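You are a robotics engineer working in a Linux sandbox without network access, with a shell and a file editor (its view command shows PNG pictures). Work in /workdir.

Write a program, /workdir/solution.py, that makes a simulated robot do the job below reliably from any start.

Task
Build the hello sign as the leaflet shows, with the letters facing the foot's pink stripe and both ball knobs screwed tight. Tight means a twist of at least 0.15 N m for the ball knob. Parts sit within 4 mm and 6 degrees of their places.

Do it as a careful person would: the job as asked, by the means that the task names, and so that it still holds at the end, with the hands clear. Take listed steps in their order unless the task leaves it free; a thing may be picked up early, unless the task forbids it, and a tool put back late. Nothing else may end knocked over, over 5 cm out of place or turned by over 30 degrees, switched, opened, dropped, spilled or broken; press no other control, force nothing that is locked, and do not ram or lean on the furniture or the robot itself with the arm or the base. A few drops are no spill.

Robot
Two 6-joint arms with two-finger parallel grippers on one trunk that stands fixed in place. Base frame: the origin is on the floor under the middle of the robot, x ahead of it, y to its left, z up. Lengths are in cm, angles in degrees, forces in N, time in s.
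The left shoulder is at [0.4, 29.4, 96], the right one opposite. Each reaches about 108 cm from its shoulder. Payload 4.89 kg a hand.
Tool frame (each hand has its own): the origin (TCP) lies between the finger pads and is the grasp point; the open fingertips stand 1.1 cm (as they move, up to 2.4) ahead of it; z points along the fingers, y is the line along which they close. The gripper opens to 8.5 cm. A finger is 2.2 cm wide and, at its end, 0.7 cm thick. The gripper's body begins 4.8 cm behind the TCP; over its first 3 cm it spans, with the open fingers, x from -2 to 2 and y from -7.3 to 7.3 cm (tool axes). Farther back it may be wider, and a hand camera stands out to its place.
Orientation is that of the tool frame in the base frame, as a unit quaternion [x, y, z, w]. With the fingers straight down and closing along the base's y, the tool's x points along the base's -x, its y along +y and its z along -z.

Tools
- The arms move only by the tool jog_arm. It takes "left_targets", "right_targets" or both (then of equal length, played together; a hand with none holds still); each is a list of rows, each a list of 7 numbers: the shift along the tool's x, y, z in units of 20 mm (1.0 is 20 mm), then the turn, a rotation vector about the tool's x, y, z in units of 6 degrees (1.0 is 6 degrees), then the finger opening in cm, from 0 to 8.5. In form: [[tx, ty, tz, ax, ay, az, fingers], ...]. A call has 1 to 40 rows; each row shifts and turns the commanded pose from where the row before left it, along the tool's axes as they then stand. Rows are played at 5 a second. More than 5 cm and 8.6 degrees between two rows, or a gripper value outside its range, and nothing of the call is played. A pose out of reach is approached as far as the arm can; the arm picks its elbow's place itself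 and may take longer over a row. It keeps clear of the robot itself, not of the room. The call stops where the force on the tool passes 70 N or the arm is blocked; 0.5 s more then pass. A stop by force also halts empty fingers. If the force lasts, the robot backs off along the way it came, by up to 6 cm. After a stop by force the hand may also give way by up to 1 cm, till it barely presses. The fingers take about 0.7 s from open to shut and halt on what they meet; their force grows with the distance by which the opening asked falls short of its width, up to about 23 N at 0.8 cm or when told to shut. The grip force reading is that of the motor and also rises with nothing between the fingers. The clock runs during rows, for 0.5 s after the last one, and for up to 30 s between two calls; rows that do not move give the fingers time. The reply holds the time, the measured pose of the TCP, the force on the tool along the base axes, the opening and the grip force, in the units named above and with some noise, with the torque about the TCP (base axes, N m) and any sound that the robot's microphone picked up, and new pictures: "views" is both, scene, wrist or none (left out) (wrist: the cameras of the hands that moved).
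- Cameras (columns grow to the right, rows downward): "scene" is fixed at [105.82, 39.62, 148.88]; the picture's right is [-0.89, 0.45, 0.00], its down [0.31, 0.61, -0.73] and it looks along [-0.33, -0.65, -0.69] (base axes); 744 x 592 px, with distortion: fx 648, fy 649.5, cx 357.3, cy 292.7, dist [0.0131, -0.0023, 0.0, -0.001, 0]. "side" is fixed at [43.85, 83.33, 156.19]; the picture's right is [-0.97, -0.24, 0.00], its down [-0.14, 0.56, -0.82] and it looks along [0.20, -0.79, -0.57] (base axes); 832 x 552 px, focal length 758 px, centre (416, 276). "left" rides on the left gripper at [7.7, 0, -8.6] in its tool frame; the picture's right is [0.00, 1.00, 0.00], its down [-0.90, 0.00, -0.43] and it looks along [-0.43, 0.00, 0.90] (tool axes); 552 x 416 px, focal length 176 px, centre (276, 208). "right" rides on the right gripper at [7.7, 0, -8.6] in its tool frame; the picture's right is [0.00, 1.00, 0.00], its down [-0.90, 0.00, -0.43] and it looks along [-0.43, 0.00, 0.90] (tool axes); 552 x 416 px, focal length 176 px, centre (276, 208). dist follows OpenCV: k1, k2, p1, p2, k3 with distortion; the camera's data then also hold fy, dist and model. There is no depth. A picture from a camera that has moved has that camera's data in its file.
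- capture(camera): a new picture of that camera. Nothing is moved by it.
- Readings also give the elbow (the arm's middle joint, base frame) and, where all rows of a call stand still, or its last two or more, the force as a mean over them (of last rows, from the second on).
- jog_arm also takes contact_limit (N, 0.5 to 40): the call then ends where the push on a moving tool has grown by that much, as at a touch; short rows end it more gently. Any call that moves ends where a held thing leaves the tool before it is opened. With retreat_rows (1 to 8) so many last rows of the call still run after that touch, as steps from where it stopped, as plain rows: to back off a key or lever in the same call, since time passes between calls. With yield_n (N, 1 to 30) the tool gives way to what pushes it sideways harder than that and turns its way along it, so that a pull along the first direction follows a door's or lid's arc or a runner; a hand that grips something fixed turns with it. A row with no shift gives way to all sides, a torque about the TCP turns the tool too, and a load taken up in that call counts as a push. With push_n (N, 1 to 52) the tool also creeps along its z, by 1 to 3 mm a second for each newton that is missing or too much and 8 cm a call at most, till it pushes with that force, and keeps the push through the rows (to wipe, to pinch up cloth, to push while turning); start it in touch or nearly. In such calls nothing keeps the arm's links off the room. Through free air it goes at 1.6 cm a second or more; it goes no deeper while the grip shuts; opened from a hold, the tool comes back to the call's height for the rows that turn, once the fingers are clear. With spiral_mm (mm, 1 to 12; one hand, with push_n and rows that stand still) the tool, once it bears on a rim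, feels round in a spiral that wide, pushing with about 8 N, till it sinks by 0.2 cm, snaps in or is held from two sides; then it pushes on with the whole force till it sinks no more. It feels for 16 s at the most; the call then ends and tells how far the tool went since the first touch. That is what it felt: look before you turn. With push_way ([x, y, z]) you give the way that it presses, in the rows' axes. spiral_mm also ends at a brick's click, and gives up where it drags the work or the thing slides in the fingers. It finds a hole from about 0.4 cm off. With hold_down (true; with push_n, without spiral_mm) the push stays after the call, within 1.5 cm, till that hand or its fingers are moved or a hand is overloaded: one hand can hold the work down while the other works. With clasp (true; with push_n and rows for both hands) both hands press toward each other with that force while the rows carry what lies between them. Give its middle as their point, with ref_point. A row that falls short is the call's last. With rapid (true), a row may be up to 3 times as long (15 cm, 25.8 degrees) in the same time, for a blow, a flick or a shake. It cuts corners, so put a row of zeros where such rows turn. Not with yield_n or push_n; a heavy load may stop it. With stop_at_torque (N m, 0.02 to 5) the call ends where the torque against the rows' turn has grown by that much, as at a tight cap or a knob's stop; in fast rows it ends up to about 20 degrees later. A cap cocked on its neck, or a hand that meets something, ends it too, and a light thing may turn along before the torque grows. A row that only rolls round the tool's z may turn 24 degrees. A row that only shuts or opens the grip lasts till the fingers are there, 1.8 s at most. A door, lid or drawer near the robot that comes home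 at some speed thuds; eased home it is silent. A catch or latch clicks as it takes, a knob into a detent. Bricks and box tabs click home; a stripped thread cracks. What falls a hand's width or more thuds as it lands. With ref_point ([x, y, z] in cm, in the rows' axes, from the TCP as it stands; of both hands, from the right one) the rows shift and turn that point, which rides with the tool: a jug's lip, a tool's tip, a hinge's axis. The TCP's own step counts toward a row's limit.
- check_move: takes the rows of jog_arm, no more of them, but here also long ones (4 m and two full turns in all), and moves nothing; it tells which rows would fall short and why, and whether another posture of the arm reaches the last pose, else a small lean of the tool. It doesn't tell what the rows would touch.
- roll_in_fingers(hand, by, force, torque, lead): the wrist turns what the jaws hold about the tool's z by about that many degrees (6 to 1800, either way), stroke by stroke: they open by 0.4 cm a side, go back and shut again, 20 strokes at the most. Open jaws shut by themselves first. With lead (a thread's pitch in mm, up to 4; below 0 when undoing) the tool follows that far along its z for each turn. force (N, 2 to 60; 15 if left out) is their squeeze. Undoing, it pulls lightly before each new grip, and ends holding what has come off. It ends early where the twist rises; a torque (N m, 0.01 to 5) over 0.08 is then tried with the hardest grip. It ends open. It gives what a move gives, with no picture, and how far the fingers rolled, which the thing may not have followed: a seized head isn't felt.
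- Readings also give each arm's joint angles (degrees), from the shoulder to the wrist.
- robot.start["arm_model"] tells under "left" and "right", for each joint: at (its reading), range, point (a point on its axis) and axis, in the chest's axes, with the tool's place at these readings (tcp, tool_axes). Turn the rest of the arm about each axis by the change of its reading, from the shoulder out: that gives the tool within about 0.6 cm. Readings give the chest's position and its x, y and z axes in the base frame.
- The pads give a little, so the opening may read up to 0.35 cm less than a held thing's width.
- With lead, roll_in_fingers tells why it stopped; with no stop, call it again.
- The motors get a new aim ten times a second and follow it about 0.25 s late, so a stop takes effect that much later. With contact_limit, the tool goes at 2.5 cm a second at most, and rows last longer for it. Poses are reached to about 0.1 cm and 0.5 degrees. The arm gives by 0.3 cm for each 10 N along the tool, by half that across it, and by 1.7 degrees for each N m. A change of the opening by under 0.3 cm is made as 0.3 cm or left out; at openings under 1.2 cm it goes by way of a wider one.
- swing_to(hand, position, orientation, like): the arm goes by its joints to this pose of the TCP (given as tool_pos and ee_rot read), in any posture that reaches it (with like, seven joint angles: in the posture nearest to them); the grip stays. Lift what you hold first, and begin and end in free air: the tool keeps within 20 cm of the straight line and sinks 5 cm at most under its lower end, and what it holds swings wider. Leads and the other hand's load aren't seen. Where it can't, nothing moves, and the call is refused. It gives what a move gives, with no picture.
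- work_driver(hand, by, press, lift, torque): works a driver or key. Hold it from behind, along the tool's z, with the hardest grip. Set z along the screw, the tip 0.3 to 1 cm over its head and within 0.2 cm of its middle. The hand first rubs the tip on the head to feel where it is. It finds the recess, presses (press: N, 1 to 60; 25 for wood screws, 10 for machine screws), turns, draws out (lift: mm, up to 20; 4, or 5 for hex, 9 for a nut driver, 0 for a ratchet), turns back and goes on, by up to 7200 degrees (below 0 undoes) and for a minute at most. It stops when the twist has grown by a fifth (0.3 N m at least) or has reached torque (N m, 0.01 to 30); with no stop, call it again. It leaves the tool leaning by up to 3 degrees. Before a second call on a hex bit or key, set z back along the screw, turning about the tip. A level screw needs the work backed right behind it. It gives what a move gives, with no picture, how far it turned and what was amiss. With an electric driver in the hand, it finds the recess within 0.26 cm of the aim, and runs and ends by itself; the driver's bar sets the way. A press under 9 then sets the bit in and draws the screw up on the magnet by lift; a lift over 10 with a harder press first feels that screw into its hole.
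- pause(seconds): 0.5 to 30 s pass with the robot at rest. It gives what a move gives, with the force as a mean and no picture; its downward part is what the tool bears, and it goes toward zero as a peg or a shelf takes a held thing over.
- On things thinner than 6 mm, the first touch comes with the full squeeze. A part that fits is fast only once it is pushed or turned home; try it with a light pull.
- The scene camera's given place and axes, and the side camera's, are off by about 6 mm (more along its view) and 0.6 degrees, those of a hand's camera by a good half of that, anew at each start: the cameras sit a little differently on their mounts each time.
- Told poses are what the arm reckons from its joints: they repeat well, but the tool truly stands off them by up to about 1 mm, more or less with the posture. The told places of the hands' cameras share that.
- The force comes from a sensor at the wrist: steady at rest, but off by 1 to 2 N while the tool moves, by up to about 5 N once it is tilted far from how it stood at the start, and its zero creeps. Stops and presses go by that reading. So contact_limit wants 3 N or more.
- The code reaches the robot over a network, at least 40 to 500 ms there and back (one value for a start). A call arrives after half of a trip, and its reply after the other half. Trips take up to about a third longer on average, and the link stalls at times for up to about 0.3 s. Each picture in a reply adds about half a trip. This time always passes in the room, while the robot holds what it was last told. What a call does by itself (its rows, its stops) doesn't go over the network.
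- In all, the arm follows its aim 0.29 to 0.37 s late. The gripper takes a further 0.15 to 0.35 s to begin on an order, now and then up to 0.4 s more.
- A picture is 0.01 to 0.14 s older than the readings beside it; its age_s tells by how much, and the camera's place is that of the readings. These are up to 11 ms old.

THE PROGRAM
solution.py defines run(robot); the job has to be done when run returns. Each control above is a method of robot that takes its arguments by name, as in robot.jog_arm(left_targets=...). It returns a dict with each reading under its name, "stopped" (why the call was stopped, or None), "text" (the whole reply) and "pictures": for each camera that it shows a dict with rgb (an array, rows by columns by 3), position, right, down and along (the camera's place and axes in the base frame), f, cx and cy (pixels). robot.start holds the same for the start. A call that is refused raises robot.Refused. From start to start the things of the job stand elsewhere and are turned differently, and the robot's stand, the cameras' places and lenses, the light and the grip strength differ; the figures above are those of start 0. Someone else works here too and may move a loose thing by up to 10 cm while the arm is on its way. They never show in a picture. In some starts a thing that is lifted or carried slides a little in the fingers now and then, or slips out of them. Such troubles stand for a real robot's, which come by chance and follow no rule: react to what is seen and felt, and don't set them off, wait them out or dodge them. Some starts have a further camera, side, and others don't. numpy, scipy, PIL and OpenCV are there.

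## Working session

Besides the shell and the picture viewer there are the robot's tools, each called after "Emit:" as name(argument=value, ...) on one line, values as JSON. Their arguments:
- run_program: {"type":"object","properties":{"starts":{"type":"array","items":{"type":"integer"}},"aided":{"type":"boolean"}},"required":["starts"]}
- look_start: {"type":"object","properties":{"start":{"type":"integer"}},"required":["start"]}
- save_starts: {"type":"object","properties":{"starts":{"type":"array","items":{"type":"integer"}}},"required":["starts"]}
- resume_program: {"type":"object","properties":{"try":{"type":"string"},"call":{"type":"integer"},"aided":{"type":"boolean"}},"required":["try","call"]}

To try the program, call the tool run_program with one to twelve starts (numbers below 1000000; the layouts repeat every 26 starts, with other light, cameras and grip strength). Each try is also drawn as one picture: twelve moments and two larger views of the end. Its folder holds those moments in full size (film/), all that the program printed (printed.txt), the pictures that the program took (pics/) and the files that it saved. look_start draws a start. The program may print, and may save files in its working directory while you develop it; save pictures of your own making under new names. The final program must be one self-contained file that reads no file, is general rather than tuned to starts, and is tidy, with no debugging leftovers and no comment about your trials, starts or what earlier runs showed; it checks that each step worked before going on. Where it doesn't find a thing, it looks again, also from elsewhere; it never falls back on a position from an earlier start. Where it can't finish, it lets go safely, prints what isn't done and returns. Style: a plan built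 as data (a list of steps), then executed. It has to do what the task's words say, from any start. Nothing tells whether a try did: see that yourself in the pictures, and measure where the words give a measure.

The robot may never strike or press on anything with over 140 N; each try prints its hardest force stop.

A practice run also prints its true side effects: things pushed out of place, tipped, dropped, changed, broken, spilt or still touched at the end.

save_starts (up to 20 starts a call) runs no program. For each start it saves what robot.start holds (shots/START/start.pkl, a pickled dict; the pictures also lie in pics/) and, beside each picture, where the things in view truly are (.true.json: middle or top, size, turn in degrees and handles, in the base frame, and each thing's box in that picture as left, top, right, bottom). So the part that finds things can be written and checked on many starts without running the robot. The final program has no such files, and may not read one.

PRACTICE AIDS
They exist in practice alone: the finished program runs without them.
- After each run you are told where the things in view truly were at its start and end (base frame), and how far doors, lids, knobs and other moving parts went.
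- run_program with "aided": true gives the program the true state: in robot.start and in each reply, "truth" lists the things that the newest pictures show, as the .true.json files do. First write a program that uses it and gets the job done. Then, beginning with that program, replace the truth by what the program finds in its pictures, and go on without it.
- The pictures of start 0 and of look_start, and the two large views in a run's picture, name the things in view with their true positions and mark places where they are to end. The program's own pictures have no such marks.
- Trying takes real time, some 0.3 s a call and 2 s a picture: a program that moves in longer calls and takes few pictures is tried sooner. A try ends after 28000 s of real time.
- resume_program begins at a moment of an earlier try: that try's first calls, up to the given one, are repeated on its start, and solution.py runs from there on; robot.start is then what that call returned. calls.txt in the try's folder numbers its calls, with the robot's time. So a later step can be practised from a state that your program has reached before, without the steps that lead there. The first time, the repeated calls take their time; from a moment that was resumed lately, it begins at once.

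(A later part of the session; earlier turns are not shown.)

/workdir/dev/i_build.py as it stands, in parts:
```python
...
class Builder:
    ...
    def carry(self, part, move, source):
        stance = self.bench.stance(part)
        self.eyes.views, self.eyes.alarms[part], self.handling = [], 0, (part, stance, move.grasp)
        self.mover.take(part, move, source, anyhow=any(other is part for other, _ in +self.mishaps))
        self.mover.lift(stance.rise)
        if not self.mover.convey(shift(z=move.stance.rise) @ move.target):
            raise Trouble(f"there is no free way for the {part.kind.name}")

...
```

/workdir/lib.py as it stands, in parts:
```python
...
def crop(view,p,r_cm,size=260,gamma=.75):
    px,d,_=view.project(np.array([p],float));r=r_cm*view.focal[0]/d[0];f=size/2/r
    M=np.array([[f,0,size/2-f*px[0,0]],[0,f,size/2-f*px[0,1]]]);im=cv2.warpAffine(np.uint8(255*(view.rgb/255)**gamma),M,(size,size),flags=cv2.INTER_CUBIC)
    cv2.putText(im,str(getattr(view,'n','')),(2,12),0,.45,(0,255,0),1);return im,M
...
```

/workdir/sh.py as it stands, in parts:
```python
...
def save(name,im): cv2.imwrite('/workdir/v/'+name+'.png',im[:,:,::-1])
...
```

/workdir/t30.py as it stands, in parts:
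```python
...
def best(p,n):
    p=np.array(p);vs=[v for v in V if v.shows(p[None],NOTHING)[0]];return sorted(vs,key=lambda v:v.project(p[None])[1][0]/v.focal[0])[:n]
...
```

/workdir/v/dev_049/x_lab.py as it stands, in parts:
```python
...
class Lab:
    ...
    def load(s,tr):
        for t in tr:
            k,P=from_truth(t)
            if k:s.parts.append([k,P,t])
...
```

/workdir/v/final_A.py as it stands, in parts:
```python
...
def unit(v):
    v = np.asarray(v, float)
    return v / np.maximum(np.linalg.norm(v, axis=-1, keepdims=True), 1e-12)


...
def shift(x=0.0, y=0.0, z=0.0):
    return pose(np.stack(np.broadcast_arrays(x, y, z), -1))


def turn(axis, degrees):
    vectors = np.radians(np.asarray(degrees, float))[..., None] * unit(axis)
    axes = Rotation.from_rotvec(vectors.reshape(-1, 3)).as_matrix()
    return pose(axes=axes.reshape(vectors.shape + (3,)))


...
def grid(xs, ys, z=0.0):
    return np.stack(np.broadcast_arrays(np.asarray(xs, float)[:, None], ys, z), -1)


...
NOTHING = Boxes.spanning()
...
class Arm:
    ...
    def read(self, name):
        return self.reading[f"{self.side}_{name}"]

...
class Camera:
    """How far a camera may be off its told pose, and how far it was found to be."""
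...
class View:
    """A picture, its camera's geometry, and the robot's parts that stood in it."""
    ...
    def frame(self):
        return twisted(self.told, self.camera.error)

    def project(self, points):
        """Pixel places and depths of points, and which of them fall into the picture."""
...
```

Emit:
run_program(starts=[1000,1001,1002,1003,1004,1005,1006,1007,1008,1009,1010,1011])

```text
start 1000: the program ran to its end; ended at 1659 s after 587 calls; force stops 0; side effects: none; picture: runs/049_start1000/film.png
truly, at the start (base frame, cm): sign foot middle [68.5, -16.3, 76.0], turned 46.0 degrees; grooved post middle [93.2, 1.1, 75.2], turned -172.0 degrees; grooved post middle [92.9, -28.5, 75.2], turned 2.0 degrees; letter tile middle [78.5, 11.6, 75.9], turned 105.0 degrees; letter tile middle [82.9, -18.8, 75.9], turned -94.0 degrees; letter tile middle [86.7, 12.3, 75.9], turned 80.0 degrees; letter tile middle [59.7, 1.5, 75.9], turned -70.0 degrees; letter tile middle [65.1, 11.3, 75.9], turned 3.0 degrees; top rail middle [79.4, -38.0, 74.6], turned 33.0 degrees; heart topper middle [68.7, -53.4, 78.3], turned -85.0 degrees; wooden tulip middle [68.3, -47.7, 82.3], turned -85.0 degrees; wooden tulip middle [67.2, -36.7, 79.8], turned -85.0 degrees; wooden tulip middle [67.6, -42.4, 81.1], turned -85.0 degrees; ball knob middle [91.2, -51.1, 75.3], turned 144.0 degrees; ball knob middle [60.3, -48.0, 75.3], turned -88.0 degrees; tile holder middle [72.5, 1.0, 75.1], turned -90.0 degrees
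truly, at the end (base frame, cm): sign foot middle [68.5, -16.3, 76.0], turned 46.0 degrees; grooved post middle [65.8, -19.1, 87.0], turned 45.0 degrees; grooved post middle [71.3, -13.4, 87.0], turned -134.0 degrees; letter tile middle [68.6, -16.3, 79.9], turned 46.0 degrees; letter tile middle [68.6, -16.4, 87.5], turned 46.0 degrees; letter tile middle [68.6, -16.3, 83.7], turned 46.0 degrees; letter tile middle [68.6, -16.4, 91.3], turned 46.0 degrees; letter tile middle [68.6, -16.4, 95.1], turned 46.0 degrees; top rail middle [68.5, -16.3, 97.7], turned 46.0 degrees; heart topper middle [68.5, -16.3, 99.5], turned -134.0 degrees; wooden tulip middle [61.6, -20.5, 82.3], turned -62.0 degrees; wooden tulip middle [64.5, -23.3, 79.8], turned 104.0 degrees; wooden tulip middle [74.0, -10.6, 81.1], turned -45.0 degrees; ball knob middle [71.5, -13.2, 99.9], turned -140.0 degrees; ball knob middle [65.5, -19.3, 99.9], turned 180.0 degrees

start 1001: the program ran to its end; ended at 1479 s after 577 calls; force stops 0; side effects: none; picture: runs/049_start1001/film.png
truly, at the start (base frame, cm): sign foot middle [76.3, -29.4, 76.0], turned -73.0 degrees; grooved post middle [89.2, -10.9, 75.2], turned -175.0 degrees; grooved post middle [88.5, -39.9, 75.2], turned -5.0 degrees; letter tile middle [81.5, -13.2, 75.9], turned -105.0 degrees; letter tile middle [60.3, -13.8, 75.9], turned -88.0 degrees; letter tile middle [62.2, -30.5, 75.9], turned -143.0 degrees; letter tile middle [78.9, 7.1, 75.9], turned -169.0 degrees; letter tile middle [97.4, -8.8, 75.9], turned -75.0 degrees; top rail middle [73.5, -57.3, 74.6], turned 21.0 degrees; heart topper middle [60.9, -54.4, 78.3], turned -93.0 degrees; wooden tulip middle [61.4, -48.7, 82.3], turned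 -93.0 degrees; wooden tulip middle [61.9, -37.7, 79.8], turned -93.0 degrees; wooden tulip middle [61.5, -43.3, 81.1], turned -93.0 degrees; ball knob middle [82.8, -45.1, 75.3], turned 92.0 degrees; ball knob middle [65.4, -19.1, 75.3], turned 152.0 degrees; tile holder middle [72.5, -4.0, 75.1], turned -90.0 degrees
truly, at the end (base frame, cm): sign foot middle [76.3, -29.4, 76.0], turned -73.0 degrees; grooved post middle [77.5, -33.2, 87.0], turned 106.0 degrees; grooved post middle [75.2, -25.6, 87.0], turned -74.0 degrees; letter tile middle [76.2, -29.4, 79.9], turned -73.0 degrees; letter tile middle [76.2, -29.4, 87.5], turned -73.0 degrees; letter tile middle [76.2, -29.5, 83.7], turned -74.0 degrees; letter tile middle [76.2, -29.5, 91.3], turned -73.0 degrees; letter tile middle [76.2, -29.5, 95.1], turned -73.0 degrees; top rail middle [76.2, -29.3, 97.7], turned 107.0 degrees; heart topper middle [76.3, -29.3, 99.5], turned 107.0 degrees; wooden tulip middle [76.1, -21.1, 82.3], turned -90.0 degrees; wooden tulip middle [72.1, -22.5, 79.8], turned 1.0 degrees; wooden tulip middle [78.6, -37.1, 81.1], turned -29.0 degrees; ball knob middle [75.1, -25.2, 99.9], turned -65.0 degrees; ball knob middle [77.6, -33.6, 99.9], turned 40.0 degrees
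Trouble while trying to put on the top rail: the rail is not seen in its place.

start 1002: the program ran to its end; ended at 1970 s after 843 calls; force stops 0; side effects: none; picture: runs/049_start1002/film.png
truly, at the start (base frame, cm): sign foot middle [78.4, -16.4, 76.0], turned -3.0 degrees; grooved post middle [101.1, -6.7, 75.2], turned -176.0 degrees; grooved post middle [99.4, -34.7, 75.2], turned -2.0 degrees; letter tile middle [78.7, -25.7, 75.9], turned -8.0 degrees; letter tile middle [84.1, -5.9, 75.9], turned 98.0 degrees; letter tile middle [72.7, 14.3, 75.9], turned -94.0 degrees; letter tile middle [83.3, 11.7, 75.9], turned 144.0 degrees; letter tile middle [96.4, 0.9, 74.7], turned 95.0 degrees; top rail middle [91.2, -34.5, 74.6], turned 70.0 degrees; heart topper middle [74.7, -52.2, 78.3], turned -83.0 degrees; wooden tulip middle [74.2, -46.6, 82.3], turned -83.0 degrees; wooden tulip middle [72.6, -35.7, 79.8], turned -83.0 degrees; wooden tulip middle [73.3, -41.3, 81.1], turned -83.0 degrees; ball knob middle [86.4, -24.5, 75.3], turned 50.0 degrees; ball knob middle [81.5, -42.8, 75.3], turned 21.0 degrees; tulip block middle [73.7, -44.1, 75.6], turned -83.0 degrees
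truly, at the end (base frame, cm): sign foot middle [78.4, -16.4, 76.0], turned -3.0 degrees; grooved post middle [82.3, -16.6, 87.0], turned 176.0 degrees; grooved post middle [74.4, -16.3, 87.0], turned -4.0 degrees; letter tile middle [78.4, -16.5, 79.9], turned -3.0 degrees; letter tile middle [78.4, -16.5, 87.5], turned -2.0 degrees; letter tile middle [78.4, -16.5, 83.7], turned -2.0 degrees; letter tile middle [78.4, -16.5, 91.3], turned -2.0 degrees; letter tile middle [78.4, -16.5, 95.1], turned 178.0 degrees; top rail middle [78.4, -16.5, 97.7], turned -2.0 degrees; heart topper middle [78.3, -16.5, 99.5], turned -2.0 degrees; wooden tulip middle [70.3, -14.0, 82.3], turned -33.0 degrees; wooden tulip middle [70.5, -18.1, 79.8], turned 104.0 degrees; wooden tulip middle [86.4, -16.7, 81.1], turned 60.0 degrees; ball knob middle [82.7, -16.6, 99.9], turned -158.0 degrees; ball knob middle [74.1, -16.2, 99.9], turned 86.0 degrees
Trouble while trying to slide in the letter L: the letter L is not in the fingers as it should be.

start 1003: the program ran to its end; ended at 1612 s after 559 calls; force stops 0; side effects: none; picture: runs/049_start1003/film.png
truly, at the start (base frame, cm): sign foot middle [79.5, -22.4, 76.0], turned -107.0 degrees; grooved post middle [90.5, -9.5, 75.2], turned 173.0 degrees; grooved post middle [92.0, -39.2, 75.2], turned -9.0 degrees; letter tile middle [63.0, -26.1, 75.9], turned -84.0 degrees; letter tile middle [66.4, -18.1, 75.9], turned -144.0 degrees; letter tile middle [102.1, -7.3, 75.9], turned 167.0 degrees; letter tile middle [66.9, 10.9, 75.9], turned -36.0 degrees; letter tile middle [59.1, -8.1, 74.7], turned 81.0 degrees; top rail middle [75.3, -47.3, 74.6], turned -33.0 degrees; heart topper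 middle [60.3, -53.3, 78.3], turned -95.0 degrees; wooden tulip middle [61.0, -47.7, 82.3], turned -95.0 degrees; wooden tulip middle [61.8, -36.7, 79.8], turned -95.0 degrees; wooden tulip middle [61.2, -42.3, 81.1], turned -95.0 degrees; ball knob middle [73.8, -39.0, 75.3], turned -94.0 degrees; ball knob middle [67.6, -28.1, 75.3], turned 162.0 degrees; tulip block middle [61.0, -45.2, 75.6], turned -95.0 degrees
truly, at the end (base frame, cm): sign foot middle [79.5, -22.4, 76.0], turned -107.0 degrees; grooved post middle [80.6, -18.6, 87.0], turned -108.0 degrees; grooved post middle [78.3, -26.2, 87.0], turned 72.0 degrees; letter tile middle [79.4, -22.3, 79.9], turned -107.0 degrees; letter tile middle [79.4, -22.3, 87.5], turned -106.0 degrees; letter tile middle [79.4, -22.4, 83.7], turned -106.0 degrees; letter tile middle [79.4, -22.3, 91.3], turned -106.0 degrees; letter tile middle [79.3, -22.3, 95.1], turned -106.0 degrees; top rail middle [79.5, -22.4, 97.7], turned 74.0 degrees; heart topper middle [79.5, -22.4, 99.5], turned -106.0 degrees; wooden tulip middle [83.8, -15.3, 82.3], turned -107.0 degrees; wooden tulip middle [79.7, -14.4, 79.8], turned -77.0 degrees; wooden tulip middle [77.1, -30.0, 81.1], turned 107.0 degrees; ball knob middle [78.2, -26.5, 99.9], turned 70.0 degrees; ball knob middle [80.7, -18.2, 99.9], turned 177.0 degrees

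start 1004: the program ran to its end; ended at 1737 s after 672 calls; force stops 0; side effects: none; picture: runs/049_start1004/film.png
truly, at the start (base frame, cm): sign foot middle [76.2, -15.8, 76.0], turned -31.0 degrees; grooved post middle [91.0, -5.1, 75.2], turned 178.0 degrees; grooved post middle [91.4, -35.6, 75.2], turned 2.0 degrees; letter tile middle [86.8, 9.3, 75.9], turned -86.0 degrees; letter tile middle [58.3, -4.8, 75.9], turned -126.0 degrees; letter tile middle [99.5, -5.4, 75.9], turned 119.0 degrees; letter tile middle [74.6, 14.0, 75.9], turned -179.0 degrees; letter tile middle [86.8, 1.6, 74.7], turned -81.0 degrees; top rail middle [80.0, -33.7, 74.6], turned 45.0 degrees; heart topper middle [66.1, -51.0, 78.3], turned -74.0 degrees; wooden tulip middle [64.6, -45.5, 82.3], turned -74.0 degrees; wooden tulip middle [61.4, -34.9, 79.8], turned -74.0 degrees; wooden tulip middle [62.9, -40.4, 81.1], turned -74.0 degrees; ball knob middle [60.1, -17.5, 75.2], turned -88.0 degrees; ball knob middle [74.0, -50.0, 75.3], turned 45.0 degrees; tile holder middle [72.5, 1.0, 75.1], turned -90.0 degrees
truly, at the end (base frame, cm): sign foot middle [76.2, -15.8, 76.0], turned -31.0 degrees; grooved post middle [79.6, -17.9, 87.0], turned 150.0 degrees; grooved post middle [72.8, -13.7, 87.0], turned -31.0 degrees; letter tile middle [76.1, -15.9, 79.9], turned -31.0 degrees; letter tile middle [76.1, -15.9, 87.5], turned -32.0 degrees; letter tile middle [76.1, -15.9, 83.7], turned -31.0 degrees; letter tile middle [76.1, -15.9, 91.3], turned -31.0 degrees; letter tile middle [76.1, -15.9, 95.1], turned 149.0 degrees; top rail middle [76.2, -15.8, 97.7], turned -32.0 degrees; heart topper middle [76.2, -15.8, 99.5], turned -30.0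 degrees; wooden tulip middle [70.5, -10.0, 82.3], turned -46.0 degrees; wooden tulip middle [68.5, -13.6, 79.8], turned 54.0 degrees; wooden tulip middle [83.0, -19.9, 81.1], turned -30.0 degrees; ball knob middle [79.9, -18.0, 99.9], turned -104.0 degrees; ball knob middle [72.5, -13.6, 99.9], turned -24.0 degrees
Trouble while trying to slide in the letter H: the letter H is not in the fingers as it should be.
Trouble while trying to screw on the left knob: stopped in row 9 (right hand): the held thing left the tool; the commanded pose is now the measured one.

start 1005: the program ran to its end; ended at 2068 s after 745 calls; force stops 0; side effects: none; picture: runs/049_start1005/film.png
truly, at the start (base frame, cm): sign foot middle [80.0, -20.5, 76.0], turned -112.0 degrees; grooved post middle [91.1, -4.0, 75.2], turned 177.0 degrees; grooved post middle [91.3, -39.6, 75.2], turned 4.0 degrees; letter tile middle [102.0, 0.2, 75.9], turned 1.0 degrees; letter tile middle [83.9, 1.8, 74.7], turned 89.0 degrees; letter tile middle [75.4, -0.3, 76.9], turned -170.0 degrees; letter tile middle [59.2, -9.9, 75.9], turned -70.0 degrees; letter tile middle [68.3, 14.0, 75.9], turned 118.0 degrees; top rail middle [64.8, -22.5, 74.6], turned -51.0 degrees; heart topper middle [64.0, -48.7, 78.3], turned -90.0 degrees; wooden tulip middle [64.2, -43.0, 82.3], turned -90.0 degrees; wooden tulip middle [64.0, -32.0, 79.8], turned -90.0 degrees; wooden tulip middle [64.0, -37.6, 81.1], turned -90.0 degrees; ball knob middle [68.0, -13.0, 75.3], turned -26.0 degrees; ball knob middle [79.5, -40.7, 75.3], turned -116.0 degrees; tulip block middle [64.0, -40.5, 75.6], turned -90.0 degrees
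truly, at the end (base frame, cm): sign foot middle [80.0, -20.5, 76.0], turned -112.0 degrees; grooved post middle [81.5, -16.8, 87.0], turned -112.0 degrees; grooved post middle [78.5, -24.2, 87.0], turned 67.0 degrees; letter tile middle [79.9, -20.5, 79.9], turned -112.0 degrees; letter tile middle [79.9, -20.5, 83.7], turned -112.0 degrees; letter tile middle [79.9, -20.4, 87.5], turned -112.0 degrees; letter tile middle [79.9, -20.5, 91.3], turned -112.0 degrees; letter tile middle [79.9, -20.5, 95.1], turned -112.0 degrees; top rail middle [80.0, -20.5, 97.7], turned -111.0 degrees; heart topper middle [80.0, -20.4, 99.5], turned -113.0 degrees; wooden tulip middle [84.9, -13.9, 82.3], turned -112.0 degrees; wooden tulip middle [81.0, -12.5, 79.8], turned -44.0 degrees; wooden tulip middle [77.0, -27.9, 81.1], turned 88.0 degrees; ball knob middle [81.6, -16.5, 99.9], turned -31.0 degrees; ball knob middle [78.3, -24.5, 99.9], turned -97.0 degrees
Trouble while trying to plug in the left post: stopped in row 2 (right hand): the held thing left the tool; the commanded pose is now the measured one.
Trouble while trying to plug in the left post: the post is not in the fingers as it should be.

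start 1006: the program ran to its end; ended at 1612 s after 657 calls; force stops 0; side effects: none; picture: runs/049_start1006/film.png
truly, at the start (base frame, cm): sign foot middle [44.3, -63.6, 76.0], turned -134.0 degrees; grooved post middle [71.6, -55.6, 75.2], turned 142.0 degrees; grooved post middle [44.1, -83.5, 75.2], turned -44.0 degrees; letter tile middle [61.0, -36.1, 75.9], turned -26.0 degrees; letter tile middle [35.9, -51.3, 75.9], turned 59.0 degrees; letter tile middle [79.4, -63.1, 75.9], turned -12.0 degrees; letter tile middle [39.4, -55.1, 75.9], turned -145.0 degrees; letter tile middle [51.5, -46.3, 76.9], turned 173.0 degrees; top rail middle [32.1, -77.1, 74.6], turned 124.0 degrees; heart topper middle [17.9, -68.6, 78.3], turned -135.0 degrees; wooden tulip middle [22.0, -64.7, 82.3], turned -135.0 degrees; wooden tulip middle [29.7, -56.7, 79.8], turned -135.0 degrees; wooden tulip middle [25.7, -60.7, 81.1], turned -135.0 degrees; ball knob middle [19.1, -82.6, 75.3], turned 124.0 degrees; ball knob middle [57.7, -68.2, 75.3], turned 53.0 degrees; hexagon bead middle [75.4, -18.6, 76.3], turned -135.0 degrees
truly, at the end (base frame, cm): sign foot middle [44.3, -63.6, 76.0], turned -134.0 degrees; grooved post middle [47.0, -60.7, 87.0], turned -135.0 degrees; grooved post middle [41.5, -66.4, 87.0], turned 45.0 degrees; letter tile middle [44.2, -63.5, 79.9], turned -134.0 degrees; letter tile middle [44.2, -63.5, 87.5], turned -134.0 degrees; letter tile middle [44.2, -63.5, 83.7], turned -134.0 degrees; letter tile middle [44.2, -63.5, 91.3], turned -134.0 degrees; letter tile middle [44.2, -63.4, 95.1], turned -134.0 degrees; top rail middle [44.3, -63.6, 97.7], turned 47.0 degrees; heart topper middle [44.3, -63.6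, 99.5], turned -133.0 degrees; wooden tulip middle [51.4, -59.3, 82.3], turned -117.0 degrees; wooden tulip middle [48.2, -56.5, 79.8], turned -60.0 degrees; wooden tulip middle [38.8, -69.2, 81.1], turned 63.0 degrees; ball knob middle [41.3, -66.7, 99.9], turned 111.0 degrees; ball knob middle [47.3, -60.4, 99.9], turned 131.0 degrees; tulip block middle [23.7, -62.8, 75.6], turned -135.0 degrees
Trouble while trying to plug in the right post: stopped in row 5 (right hand): the held thing left the tool; the commanded pose is now the measured one.
Trouble while trying to plug in the right post: stopped in row 5 (right hand): the held thing left the tool; the commanded pose is now the measured one.
Trouble while trying to plug in the right post: the post is not in the fingers as it should be.
Trouble while trying to slide in the letter E: stopped in row 3 (right hand): the held thing left the tool; the commanded pose is now the measured one.

start 1007: the program ran to its end; ended at 1921 s after 697 calls; force stops 0; side effects: none; picture: runs/049_start1007/film.png
truly, at the start (base frame, cm): sign foot middle [71.6, -24.2, 76.0], turned 29.0 degrees; grooved post middle [90.5, -8.1, 75.2], turned -180.0 degrees; grooved post middle [91.3, -44.6, 75.2], turned 6.0 degrees; letter tile middle [98.3, -5.5, 75.9], turned -51.0 degrees; letter tile middle [58.5, -15.2, 75.9], turned 92.0 degrees; letter tile middle [81.7, -35.0, 75.9], turned 178.0 degrees; letter tile middle [68.4, 5.4, 75.9], turned 175.0 degrees; letter tile middle [79.3, 5.2, 75.9], turned 18.0 degrees; top rail middle [74.6, -54.5, 74.6], turned 159.0 degrees; heart topper middle [64.0, -53.7, 78.3], turned -90.0 degrees; wooden tulip middle [64.2, -48.0, 82.3], turned -90.0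 degrees; wooden tulip middle [64.0, -37.0, 79.8], turned -90.0 degrees; wooden tulip middle [64.0, -42.6, 81.1], turned -90.0 degrees; ball knob middle [85.6, -11.8, 75.3], turned 91.0 degrees; ball knob middle [73.5, -39.8, 75.3], turned -108.0 degrees; hexagon bead middle [66.5, 25.2, 76.3], turned -90.0 degrees
truly, at the end (base frame, cm): sign foot middle [71.6, -24.2, 76.0], turned 29.0 degrees; grooved post middle [68.1, -26.1, 87.0], turned 28.0 degrees; grooved post middle [75.1, -22.3, 87.0], turned -151.0 degrees; letter tile middle [71.6, -24.3, 79.9], turned 29.0 degrees; letter tile middle [71.6, -24.3, 87.5], turned 29.0 degrees; letter tile middle [71.6, -24.3, 83.7], turned 29.0 degrees; letter tile middle [71.6, -24.3, 91.3], turned 29.0 degrees; letter tile middle [71.6, -24.3, 95.1], turned 29.0 degrees; top rail middle [71.6, -24.2, 97.7], turned 30.0 degrees; heart topper middle [71.6, -24.2, 99.5], turned -153.0 degrees; wooden tulip middle [63.6, -26.4, 82.3], turned -16.0 degrees; wooden tulip middle [65.7, -29.8, 79.8], turned -1.0 degrees; wooden tulip middle [78.6, -20.2, 81.1], turned -80.0 degrees; ball knob middle [75.4, -22.1, 99.9], turned 3.0 degrees; ball knob middle [67.8, -26.3, 99.9], turned 104.0 degrees
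Trouble while trying to plug in the right post: stopped in row 2 (right hand): the held thing left the tool; the commanded pose is now the measured one.
Trouble while trying to put on the top rail: stopped in row 3 (right hand): the held thing left the tool; the commanded pose is now the measured one.
Trouble while trying to screw on the right knob: stopped in row 5 (right hand): the held thing left the tool; the commanded pose is now the measured one.

start 1008: the program ran to its end; ended at 1572 s after 643 calls; force stops 0; side effects: none; picture: runs/049_start1008/film.png
truly, at the start (base frame, cm): sign foot middle [80.9, -28.6, 76.0], turned -92.0 degrees; grooved post middle [97.2, -3.8, 75.2], turned 177.0 degrees; grooved post middle [98.5, -45.1, 75.2], turned -3.0 degrees; letter tile middle [62.7, -8.1, 75.9], turned -111.0 degrees; letter tile middle [87.6, -10.0, 75.9], turned 180.0 degrees; letter tile middle [74.6, 9.4, 75.9], turned -9.0 degrees; letter tile middle [72.0, -16.3, 75.9], turned 117.0 degrees; letter tile middle [65.5, -32.1, 75.9], turned 177.0 degrees; top rail middle [78.1, -51.4, 74.6], turned 136.0 degrees; heart topper middle [67.9, -55.8, 78.3], turned -85.0 degrees; wooden tulip middle [67.6, -50.2, 82.3], turned -85.0 degrees; wooden tulip middle [66.5, -39.2, 79.8], turned -85.0 degrees; wooden tulip middle [66.9, -44.8, 81.1], turned -85.0 degrees; ball knob middle [87.3, -43.7, 75.3], turned 0.0 degrees; ball knob middle [85.5, -14.6, 75.3], turned -87.0 degrees; tile holder middle [77.5, -4.0, 75.1], turned -90.0 degrees
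truly, at the end (base frame, cm): sign foot middle [80.9, -28.6, 76.0], turned -92.0 degrees; grooved post middle [81.0, -24.7, 87.0], turned -92.0 degrees; grooved post middle [80.8, -32.6, 87.0], turned 87.0 degrees; letter tile middle [80.8, -28.7, 79.9], turned -92.0 degrees; letter tile middle [80.9, -28.6, 83.7], turned -92.0 degrees; letter tile middle [80.8, -28.6, 87.5], turned -91.0 degrees; letter tile middle [80.8, -28.6, 91.3], turned -92.0 degrees; letter tile middle [80.9, -28.6, 95.1], turned -92.0 degrees; top rail middle [81.0, -28.7, 97.7], turned 89.0 degrees; heart topper middle [81.0, -28.7, 99.5], turned 89.0 degrees; wooden tulip middle [83.4, -20.8, 82.3], turned -76.0 degrees; wooden tulip middle [79.1, -20.8, 79.8], turned -78.0 degrees; wooden tulip middle [80.7, -36.6, 81.1], turned -34.0 degrees; ball knob middle [80.8, -33.0, 99.9], turned 60.0 degrees; ball knob middle [81.0, -24.3, 99.9], turned -70.0 degrees

start 1009: the program ran to its end; ended at 1643 s after 592 calls; force stops 0; side effects: none; picture: runs/049_start1009/film.png
truly, at the start (base frame, cm): sign foot middle [76.0, 48.0, 76.0], turned 140.0 degrees; grooved post middle [69.6, 66.6, 75.2], turned -139.0 degrees; grooved post middle [88.7, 47.4, 75.2], turned 47.0 degrees; letter tile middle [52.4, 56.2, 76.9], turned -71.0 degrees; letter tile middle [47.7, 42.4, 75.9], turned -1.0 degrees; letter tile middle [61.9, 48.5, 75.9], turned 145.0 degrees; letter tile middle [37.4, 56.4, 75.9], turned -112.0 degrees; letter tile middle [46.5, 68.1, 75.9], turned -114.0 degrees; top rail middle [81.8, 28.8, 74.6], turned 126.0 degrees; heart topper middle [81.1, 14.8, 78.3], turned -44.0 degrees; wooden tulip middle [77.2, 18.9, 82.3], turned -44.0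 degrees; wooden tulip middle [69.1, 26.5, 79.8], turned -44.0 degrees; wooden tulip middle [73.1, 22.5, 81.1], turned -44.0 degrees; ball knob middle [93.2, 21.6, 75.3], turned 53.0 degrees; ball knob middle [91.2, 30.5, 75.3], turned -100.0 degrees; tile holder middle [55.4, 59.6, 75.1], turned -38.0 degrees
truly, at the end (base frame, cm): sign foot middle [76.0, 48.0, 76.0], turned 140.0 degrees; grooved post middle [79.0, 45.4, 87.0], turned 139.0 degrees; grooved post middle [72.9, 50.5, 87.0], turned -41.0 degrees; letter tile middle [76.0, 48.1, 79.9], turned 140.0 degrees; letter tile middle [76.0, 48.1, 83.7], turned 141.0 degrees; letter tile middle [76.1, 48.1, 87.5], turned 141.0 degrees; letter tile middle [76.1, 48.1, 91.3], turned 141.0 degrees; letter tile middle [76.1, 48.1, 95.1], turned 141.0 degrees; top rail middle [75.9, 47.9, 97.7], turned 141.0 degrees; heart topper middle [75.9, 47.9, 99.5], turned -40.0 degrees; wooden tulip middle [80.9, 41.2, 82.3], turned 142.0 degrees; wooden tulip middle [83.3, 44.6, 79.8], turned 176.0 degrees; wooden tulip middle [69.7, 53.2, 81.1], turned 8.0 degrees; ball knob middle [79.3, 45.2, 99.9], turned 18.0 degrees; ball knob middle [72.7, 50.7, 99.9], turned 6.0 degrees

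start 1010: the program ran to its end; ended at 1546 s after 587 calls; force stops 0; side effects: none; picture: runs/049_start1010/film.png
truly, at the start (base frame, cm): sign foot middle [69.2, 43.7, 76.0], turned -42.0 degrees; grooved post middle [60.6, 67.6, 75.2], turned -132.0 degrees; grooved post middle [87.8, 40.8, 75.2], turned 46.0 degrees; letter tile middle [47.9, 71.1, 75.9], turned -86.0 degrees; letter tile middle [49.8, 40.6, 75.9], turned 25.0 degrees; letter tile middle [41.4, 65.8, 75.9], turned 88.0 degrees; letter tile middle [53.3, 32.2, 75.9], turned -82.0 degrees; letter tile middle [58.5, 37.9, 75.9], turned -178.0 degrees; top rail middle [79.7, 26.0, 74.6], turned 170.0 degrees; heart topper middle [75.5, 15.8, 78.3], turned -41.0 degrees; wooden tulip middle [71.3, 19.7, 82.3], turned -41.0 degrees; wooden tulip middle [62.9, 26.7, 79.8], turned -41.0 degrees; wooden tulip middle [67.1, 23.0, 81.1], turned -41.0 degrees; ball knob middle [88.3, 21.8, 75.2], turned -163.0 degrees; ball knob middle [78.8, 10.0, 75.3], turned 73.0 degrees; tile holder middle [47.0, 55.5, 75.1], turned -45.0 degrees
truly, at the end (base frame, cm): sign foot middle [69.2, 43.7, 76.0], turned -42.0 degrees; grooved post middle [72.2, 41.1, 87.0], turned 137.0 degrees; grooved post middle [66.2, 46.4, 87.0], turned -43.0 degrees; letter tile middle [69.1, 43.7, 79.9], turned -41.0 degrees; letter tile middle [69.1, 43.7, 87.5], turned -41.0 degrees; letter tile middle [69.1, 43.7, 83.7], turned -41.0 degrees; letter tile middle [69.1, 43.7, 91.3], turned -41.0 degrees; letter tile middle [69.1, 43.7, 95.1], turned -41.0 degrees; top rail middle [69.1, 43.7, 97.7], turned 139.0 degrees; heart topper middle [69.1, 43.7, 99.5], turned -41.0 degrees; wooden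 tulip middle [64.7, 50.8, 82.3], turned -32.0 degrees; wooden tulip middle [61.9, 47.4, 79.8], turned 26.0 degrees; wooden tulip middle [75.2, 38.5, 81.1], turned 147.0 degrees; ball knob middle [72.4, 40.9, 99.9], turned -95.0 degrees; ball knob middle [66.0, 46.6, 99.9], turned 84.0 degrees
Trouble while trying to plug in the left post: stopped in row 2 (left hand): the held thing left the tool; the commanded pose is now the measured one.
Trouble while trying to slide in the letter L: the letter L does not go home.
Trouble while trying to slide in the letter L: stopped in row 16 (left hand): the held thing left the tool; the commanded pose is now the measured one.

start 1011: the program ran to its end; ended at 1662 s after 661 calls; force stops 0; side effects: none; picture: runs/049_start1011/film.png
truly, at the start (base frame, cm): sign foot middle [81.3, -27.8, 76.0], turned -88.0 degrees; grooved post middle [95.8, -5.1, 75.2], turned -180.0 degrees; grooved post middle [96.6, -35.5, 75.2], turned -3.0 degrees; letter tile middle [67.3, -16.6, 75.9], turned -103.0 degrees; letter tile middle [72.6, 6.2, 75.9], turned -68.0 degrees; letter tile middle [90.3, -21.0, 75.9], turned 93.0 degrees; letter tile middle [104.4, -6.5, 75.9], turned -175.0 degrees; letter tile middle [80.4, -12.8, 75.9], turned -33.0 degrees; top rail middle [91.6, -45.4, 74.6], turned 92.0 degrees; heart topper middle [72.4, -53.0, 78.3], turned -90.0 degrees; wooden tulip middle [72.5, -47.3, 82.3], turned -90.0 degrees; wooden tulip middle [72.3, -36.3, 79.8], turned -90.0 degrees; wooden tulip middle [72.3, -41.9, 81.1], turned -90.0 degrees; ball knob middle [66.7, -26.5, 75.3], turned 10.0 degrees; ball knob middle [64.9, -50.6, 75.3], turned 145.0 degrees; tulip block middle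 [72.4, -44.8, 75.6], turned -90.0 degrees
truly, at the end (base frame, cm): sign foot middle [81.2, -27.7, 76.0], turned -88.0 degrees; grooved post middle [81.1, -23.7, 87.0], turned -89.0 degrees; grooved post middle [81.4, -31.7, 87.0], turned 91.0 degrees; letter tile middle [81.1, -27.7, 79.9], turned -88.0 degrees; letter tile middle [81.1, -27.7, 87.5], turned -87.0 degrees; letter tile middle [81.1, -27.7, 83.7], turned -88.0 degrees; letter tile middle [81.1, -27.7, 91.3], turned -87.0 degrees; letter tile middle [81.1, -27.7, 95.1], turned -87.0 degrees; top rail middle [81.2, -27.8, 97.7], turned -88.0 degrees; heart topper middle [81.3, -27.8, 99.5], turned 92.0 degrees; wooden tulip middle [83.1, -19.5, 82.3], turned 22.0 degrees; wooden tulip middle [78.8, -20.0, 79.8], turned -61.0 degrees; wooden tulip middle [81.6, -35.7, 81.1], turned -30.0 degrees; ball knob middle [81.0, -23.4, 99.9], turned -177.0 degrees; ball knob middle [81.4, -32.1, 99.9], turned 167.0 degrees
Trouble while trying to plug in the red tulip: stopped in row 10 (right hand): the held thing left the tool; the commanded pose is now the measured one.
```

```bash
cd /workdir && cat ends.py; md5sum solution.py; ls runs/049_start1002 runs/049_start1002/film; ls runs/049_start1002/pics | tail -6; grep -h -c roll_in runs/049_start10*/calls.txt | tr '\n' ' '; cat runs/049_start1002/printed.txt
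```

```text
exec(open('lib.py').read())
# ends.py RUN : the sign in the last pictures of each logged run
ims=[]
for d in sorted(glob.glob(f'runs/{int(sys.argv[1]):03d}_start*')):
    C=caps(d);F=[t for t in things_of(C[-1]) if t.kind is FOOT][0].pose;p=carry(F,[(0,0,13)])[0]
    def worth(c):
        v=view_of(c);s=unit(v.frame[:3,3]-p);pts=carry(F,[(0,-1.5,z) for z in (5,9,13,17,21)])
        return v.shows(pts,NOTHING).sum()*(abs(s@F[:3,1])+.1*(s@F[:3,1]<0))
    late=[c for c in C if sum(s for n,P,s in c['things'] if 'letter' in n)==5]
    c=max(late,key=worth);v=view_of(c);im=crop(v,p,17,320)[0];side='front' if (v.frame[:3,3]-p)@F[:3,1]<0 else 'back'
    cv2.putText(im,d[5:]+' '+side,(40,12),0,.45,(0,255,0),1);ims.append(im)
sh.save('a',sh.grid(ims,5))
5c1cd0e7a341fd8d7cab57a85cb3ef28  solution.py
runs/049_start1002:
calls.txt
film
film.png
pics
printed.txt
solution.py

runs/049_start1002/film:
00_0s.png
01_221s.png
02_384s.png
03_696s.png
04_1002s.png
05_1128s.png
06_1385s.png
07_1468s.png
08_1726s.png
09_1857s.png
10_1901s.png
11_1970s.png
865_right.json
865_right.png
866_scene.json
866_scene.png
876_right.json
876_right.png
7 8 7 7 8 7 8 8 8 7 8 7 Trouble while trying to slide in the letter L: the letter L is not in the fingers as it should be.
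```

View /workdir/runs/049_start1002/film.png

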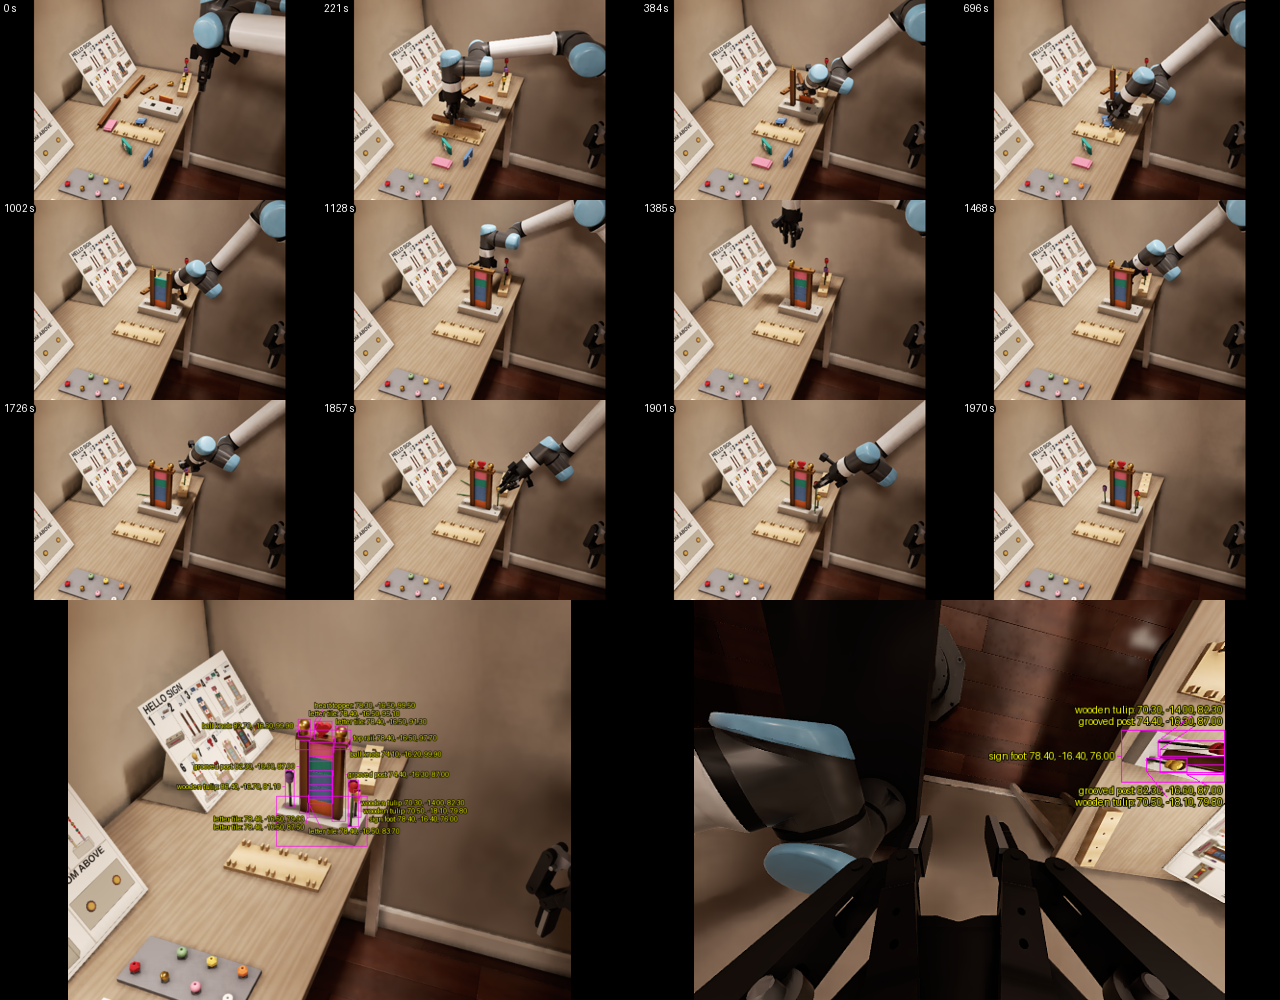

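```bash
cd /workdir && cat runs/049_start1002/pics/876_right.json | head -c 600; echo; cat > ends2.py <<'EOF'
exec(open('lib.py').read())
# ends2.py RUN start:x,y,yaw ... : best front picture of each finished sign from pics/
ims=[]
for a in sys.argv[2:]:
    s,r=a.split(':');x,y,yaw=map(float,r.split(','));d=f'runs/{int(sys.argv[1]):03d}_start{s}'
    F=shift(x,y,74)@turn(Z,yaw);p=carry(F,[(0,0,14)])[0];pts=carry(F,[(0,-1,z) for z in (5,9,13,17,21)]+[(0,-4,2)])
    fs=sorted(glob.glob(d+'/pics/*.json'),key=lambda f:int(f.split('/')[-1].split('_')[0]));best=[]
    for f in fs[-42:]:
        J=json.load(open(f));J={**J,**J.get('camera',{})} if isinstance(J.get('camera'),dict) else J
        J['rgb']=cv2.imread(f[:-5]+'.png')[...,::-1];v=View(J,Camera((1,)*6),NOTHING);v.n=f.split('/')[-1][:-5]
        e=v.frame[:3,3]-p;face=-unit(e)@F[:3,1];px,_,ok=v.project(pts)
        best.append((ok.sum()*face*(1 if 'scene' in f or (px[:,1]<290).all() else .5),v))
    for w,v in sorted(best,key=lambda b:-b[0])[:1]:
        im=crop(v,p,17,380)[0];cv2.putText(im,s,(300,14),0,.5,(0,255,0),1);ims.append(im)
sh.save('a',sh.grid(ims,4))
EOF
python3 ends2.py 49 1000:68.5,-16.3,46 1001:76.3,-29.4,-73 1002:78.4,-16.4,-3 1003:79.5,-22.4,-107 1004:76.2,-15.8,-31 1005:80,-20.5,-112 1006:44.3,-63.6,-134 1007:71.6,-24.2,29 1008:80.9,-28.6,-92 1009:76,48,140 1010:69.2,43.7,-42 1011:81.2,-27.7,-88
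```

```text
{"position": [89.98, -22.83, 99.94], "right": [0.9928, -0.0797, 0.0889], "down": [-0.0824, -0.9962, 0.0259], "along": [0.0865, -0.0331, -0.9957], "f": 176.4, "cx": 276.0, "cy": 208.0, "age_s": 0.046}
```

View /workdir/v/a.png

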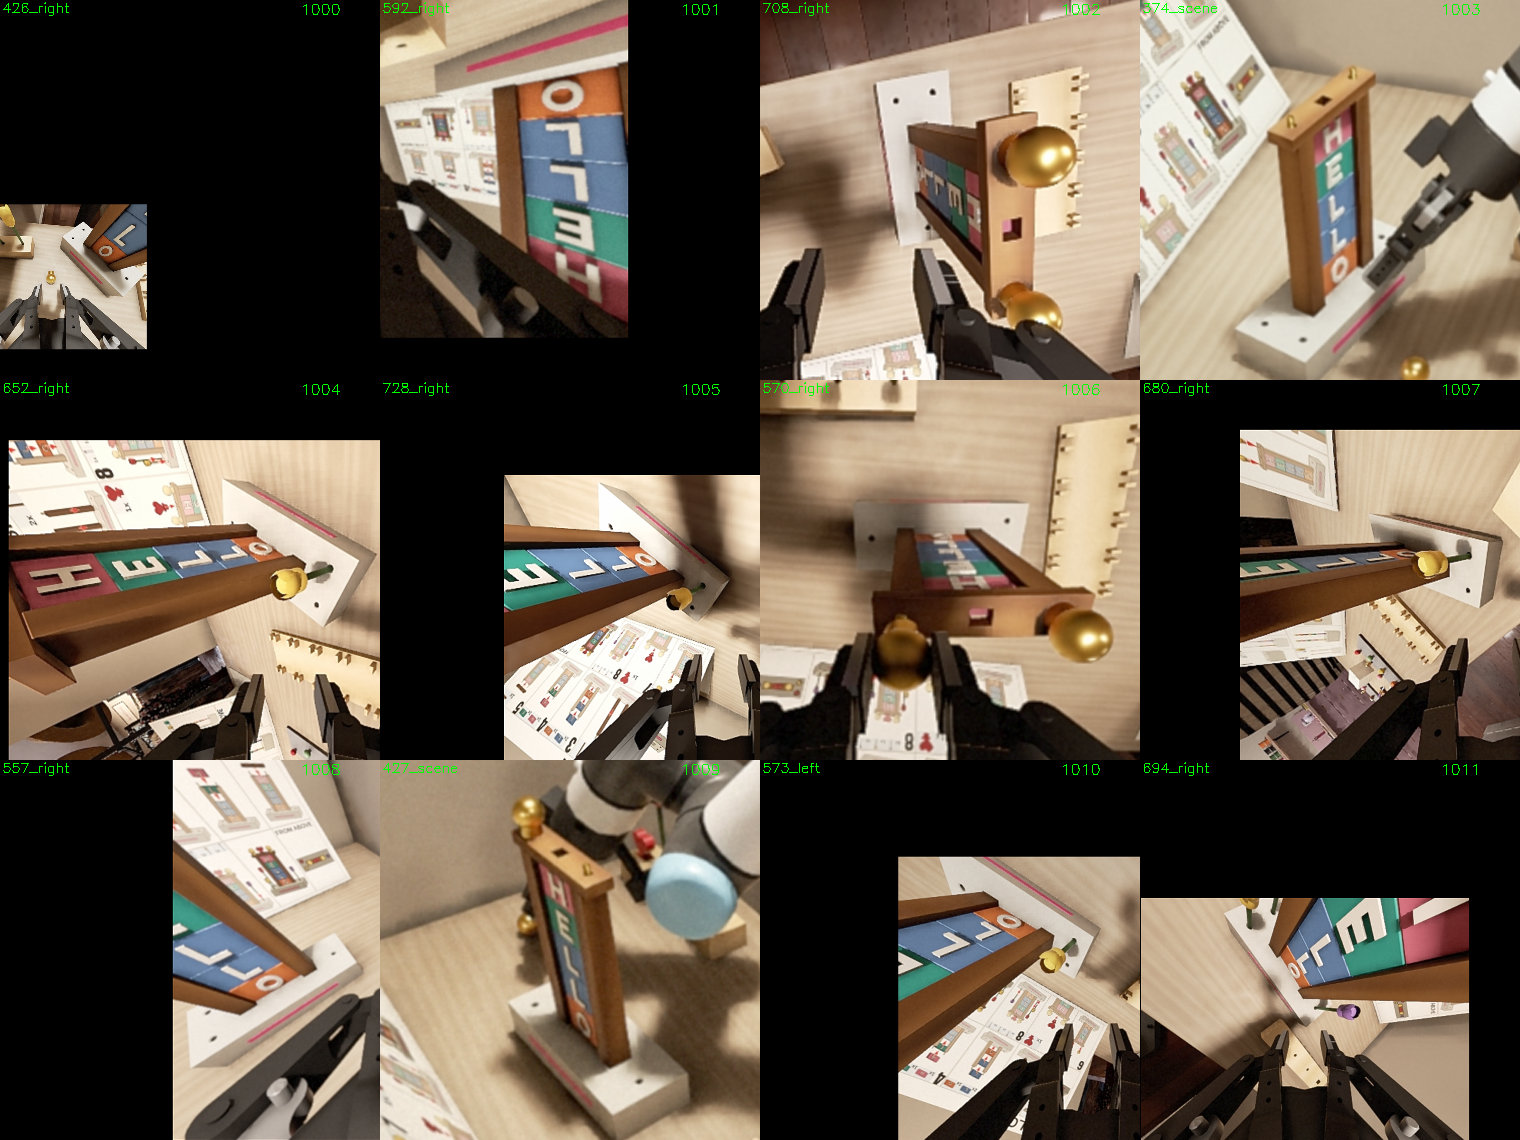

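```bash
cd /workdir && cat > ends3.py <<'EOF'
exec(open('lib.py').read())
# ends3.py RUN start:x,y,yaw ... : the sign in the film's last frame
ims=[]
for a in sys.argv[2:]:
    s,r=a.split(':');x,y,yaw=map(float,r.split(','));d=f'runs/{int(sys.argv[1]):03d}_start{s}'
    F=shift(x,y,74)@turn(Z,yaw);p=carry(F,[(0,0,14)])[0]
    J=json.load(open(glob.glob(d+'/pics/*scene.json')[0]));im=cv2.imread(sorted(glob.glob(d+'/film/*.png'))[-1])[...,::-1]
    w=cv2.imread(glob.glob(d+'/pics/*scene.png')[0]).shape;J['rgb']=cv2.resize(im,w[1::-1]);v=View(J,Camera((1,)*6),NOTHING)
    v.n=s+(' stripe side' if (v.frame[:3,3]-p)@F[:3,1]<0 else ' back');ims.append(crop(v,p,18,350)[0])
sh.save('a',sh.grid(ims,4))
EOF
python3 ends3.py 49 1000:68.5,-16.3,46 1001:76.3,-29.4,-73 1002:78.4,-16.4,-3 1003:79.5,-22.4,-107 1004:76.2,-15.8,-31 1005:80,-20.5,-112 1006:44.3,-63.6,-134 1007:71.6,-24.2,29 1008:80.9,-28.6,-92 1009:76,48,140 1010:69.2,43.7,-42 1011:81.2,-27.7,-88; grep -h roll_in runs/047_start44/log.txt | cut -c1-330 | tail -4; grep -hi "crack" runs/04[0-8]*/log.txt | wc -l
```

```text
  525 roll_in_fingers put<build_in<do 0 {'hand': 'right', 'by': 720, 'force': 15, 'lead': 1.0, 'torque': 0.22} 1321.2 [41.4, -66.91, 102.43] [0.2, 0.0, -0.2] 3.88  fingers rolled: 720.0
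  527 roll_in_fingers put<build_in<do 0 {'hand': 'right', 'by': 720, 'force': 15, 'lead': 1.0, 'torque': 0.22} 1373.8 [41.34, -66.7, 102.25] [-0.3, -0.3, -0.6] 3.88  fingers rolled: 720.0
  529 roll_in_fingers put<build_in<do 0 {'hand': 'right', 'by': 720, 'force': 15, 'lead': 1.0, 'torque': 0.22} 1427.4 [41.36, -66.66, 102.07] [-0.7, -1.1, -0.4] 3.92  fingers rolled: 720.0
  531 roll_in_fingers put<build_in<do 0 {'hand': 'right', 'by': 720, 'force': 15, 'lead': 1.0, 'torque': 0.22} 1440.9 [41.27, -66.62, 102.06] [-0.1, -1.7, -0.6] 3.92 the twist at the wrist rose to the torque asked for fingers rolled: 8.0
0
```

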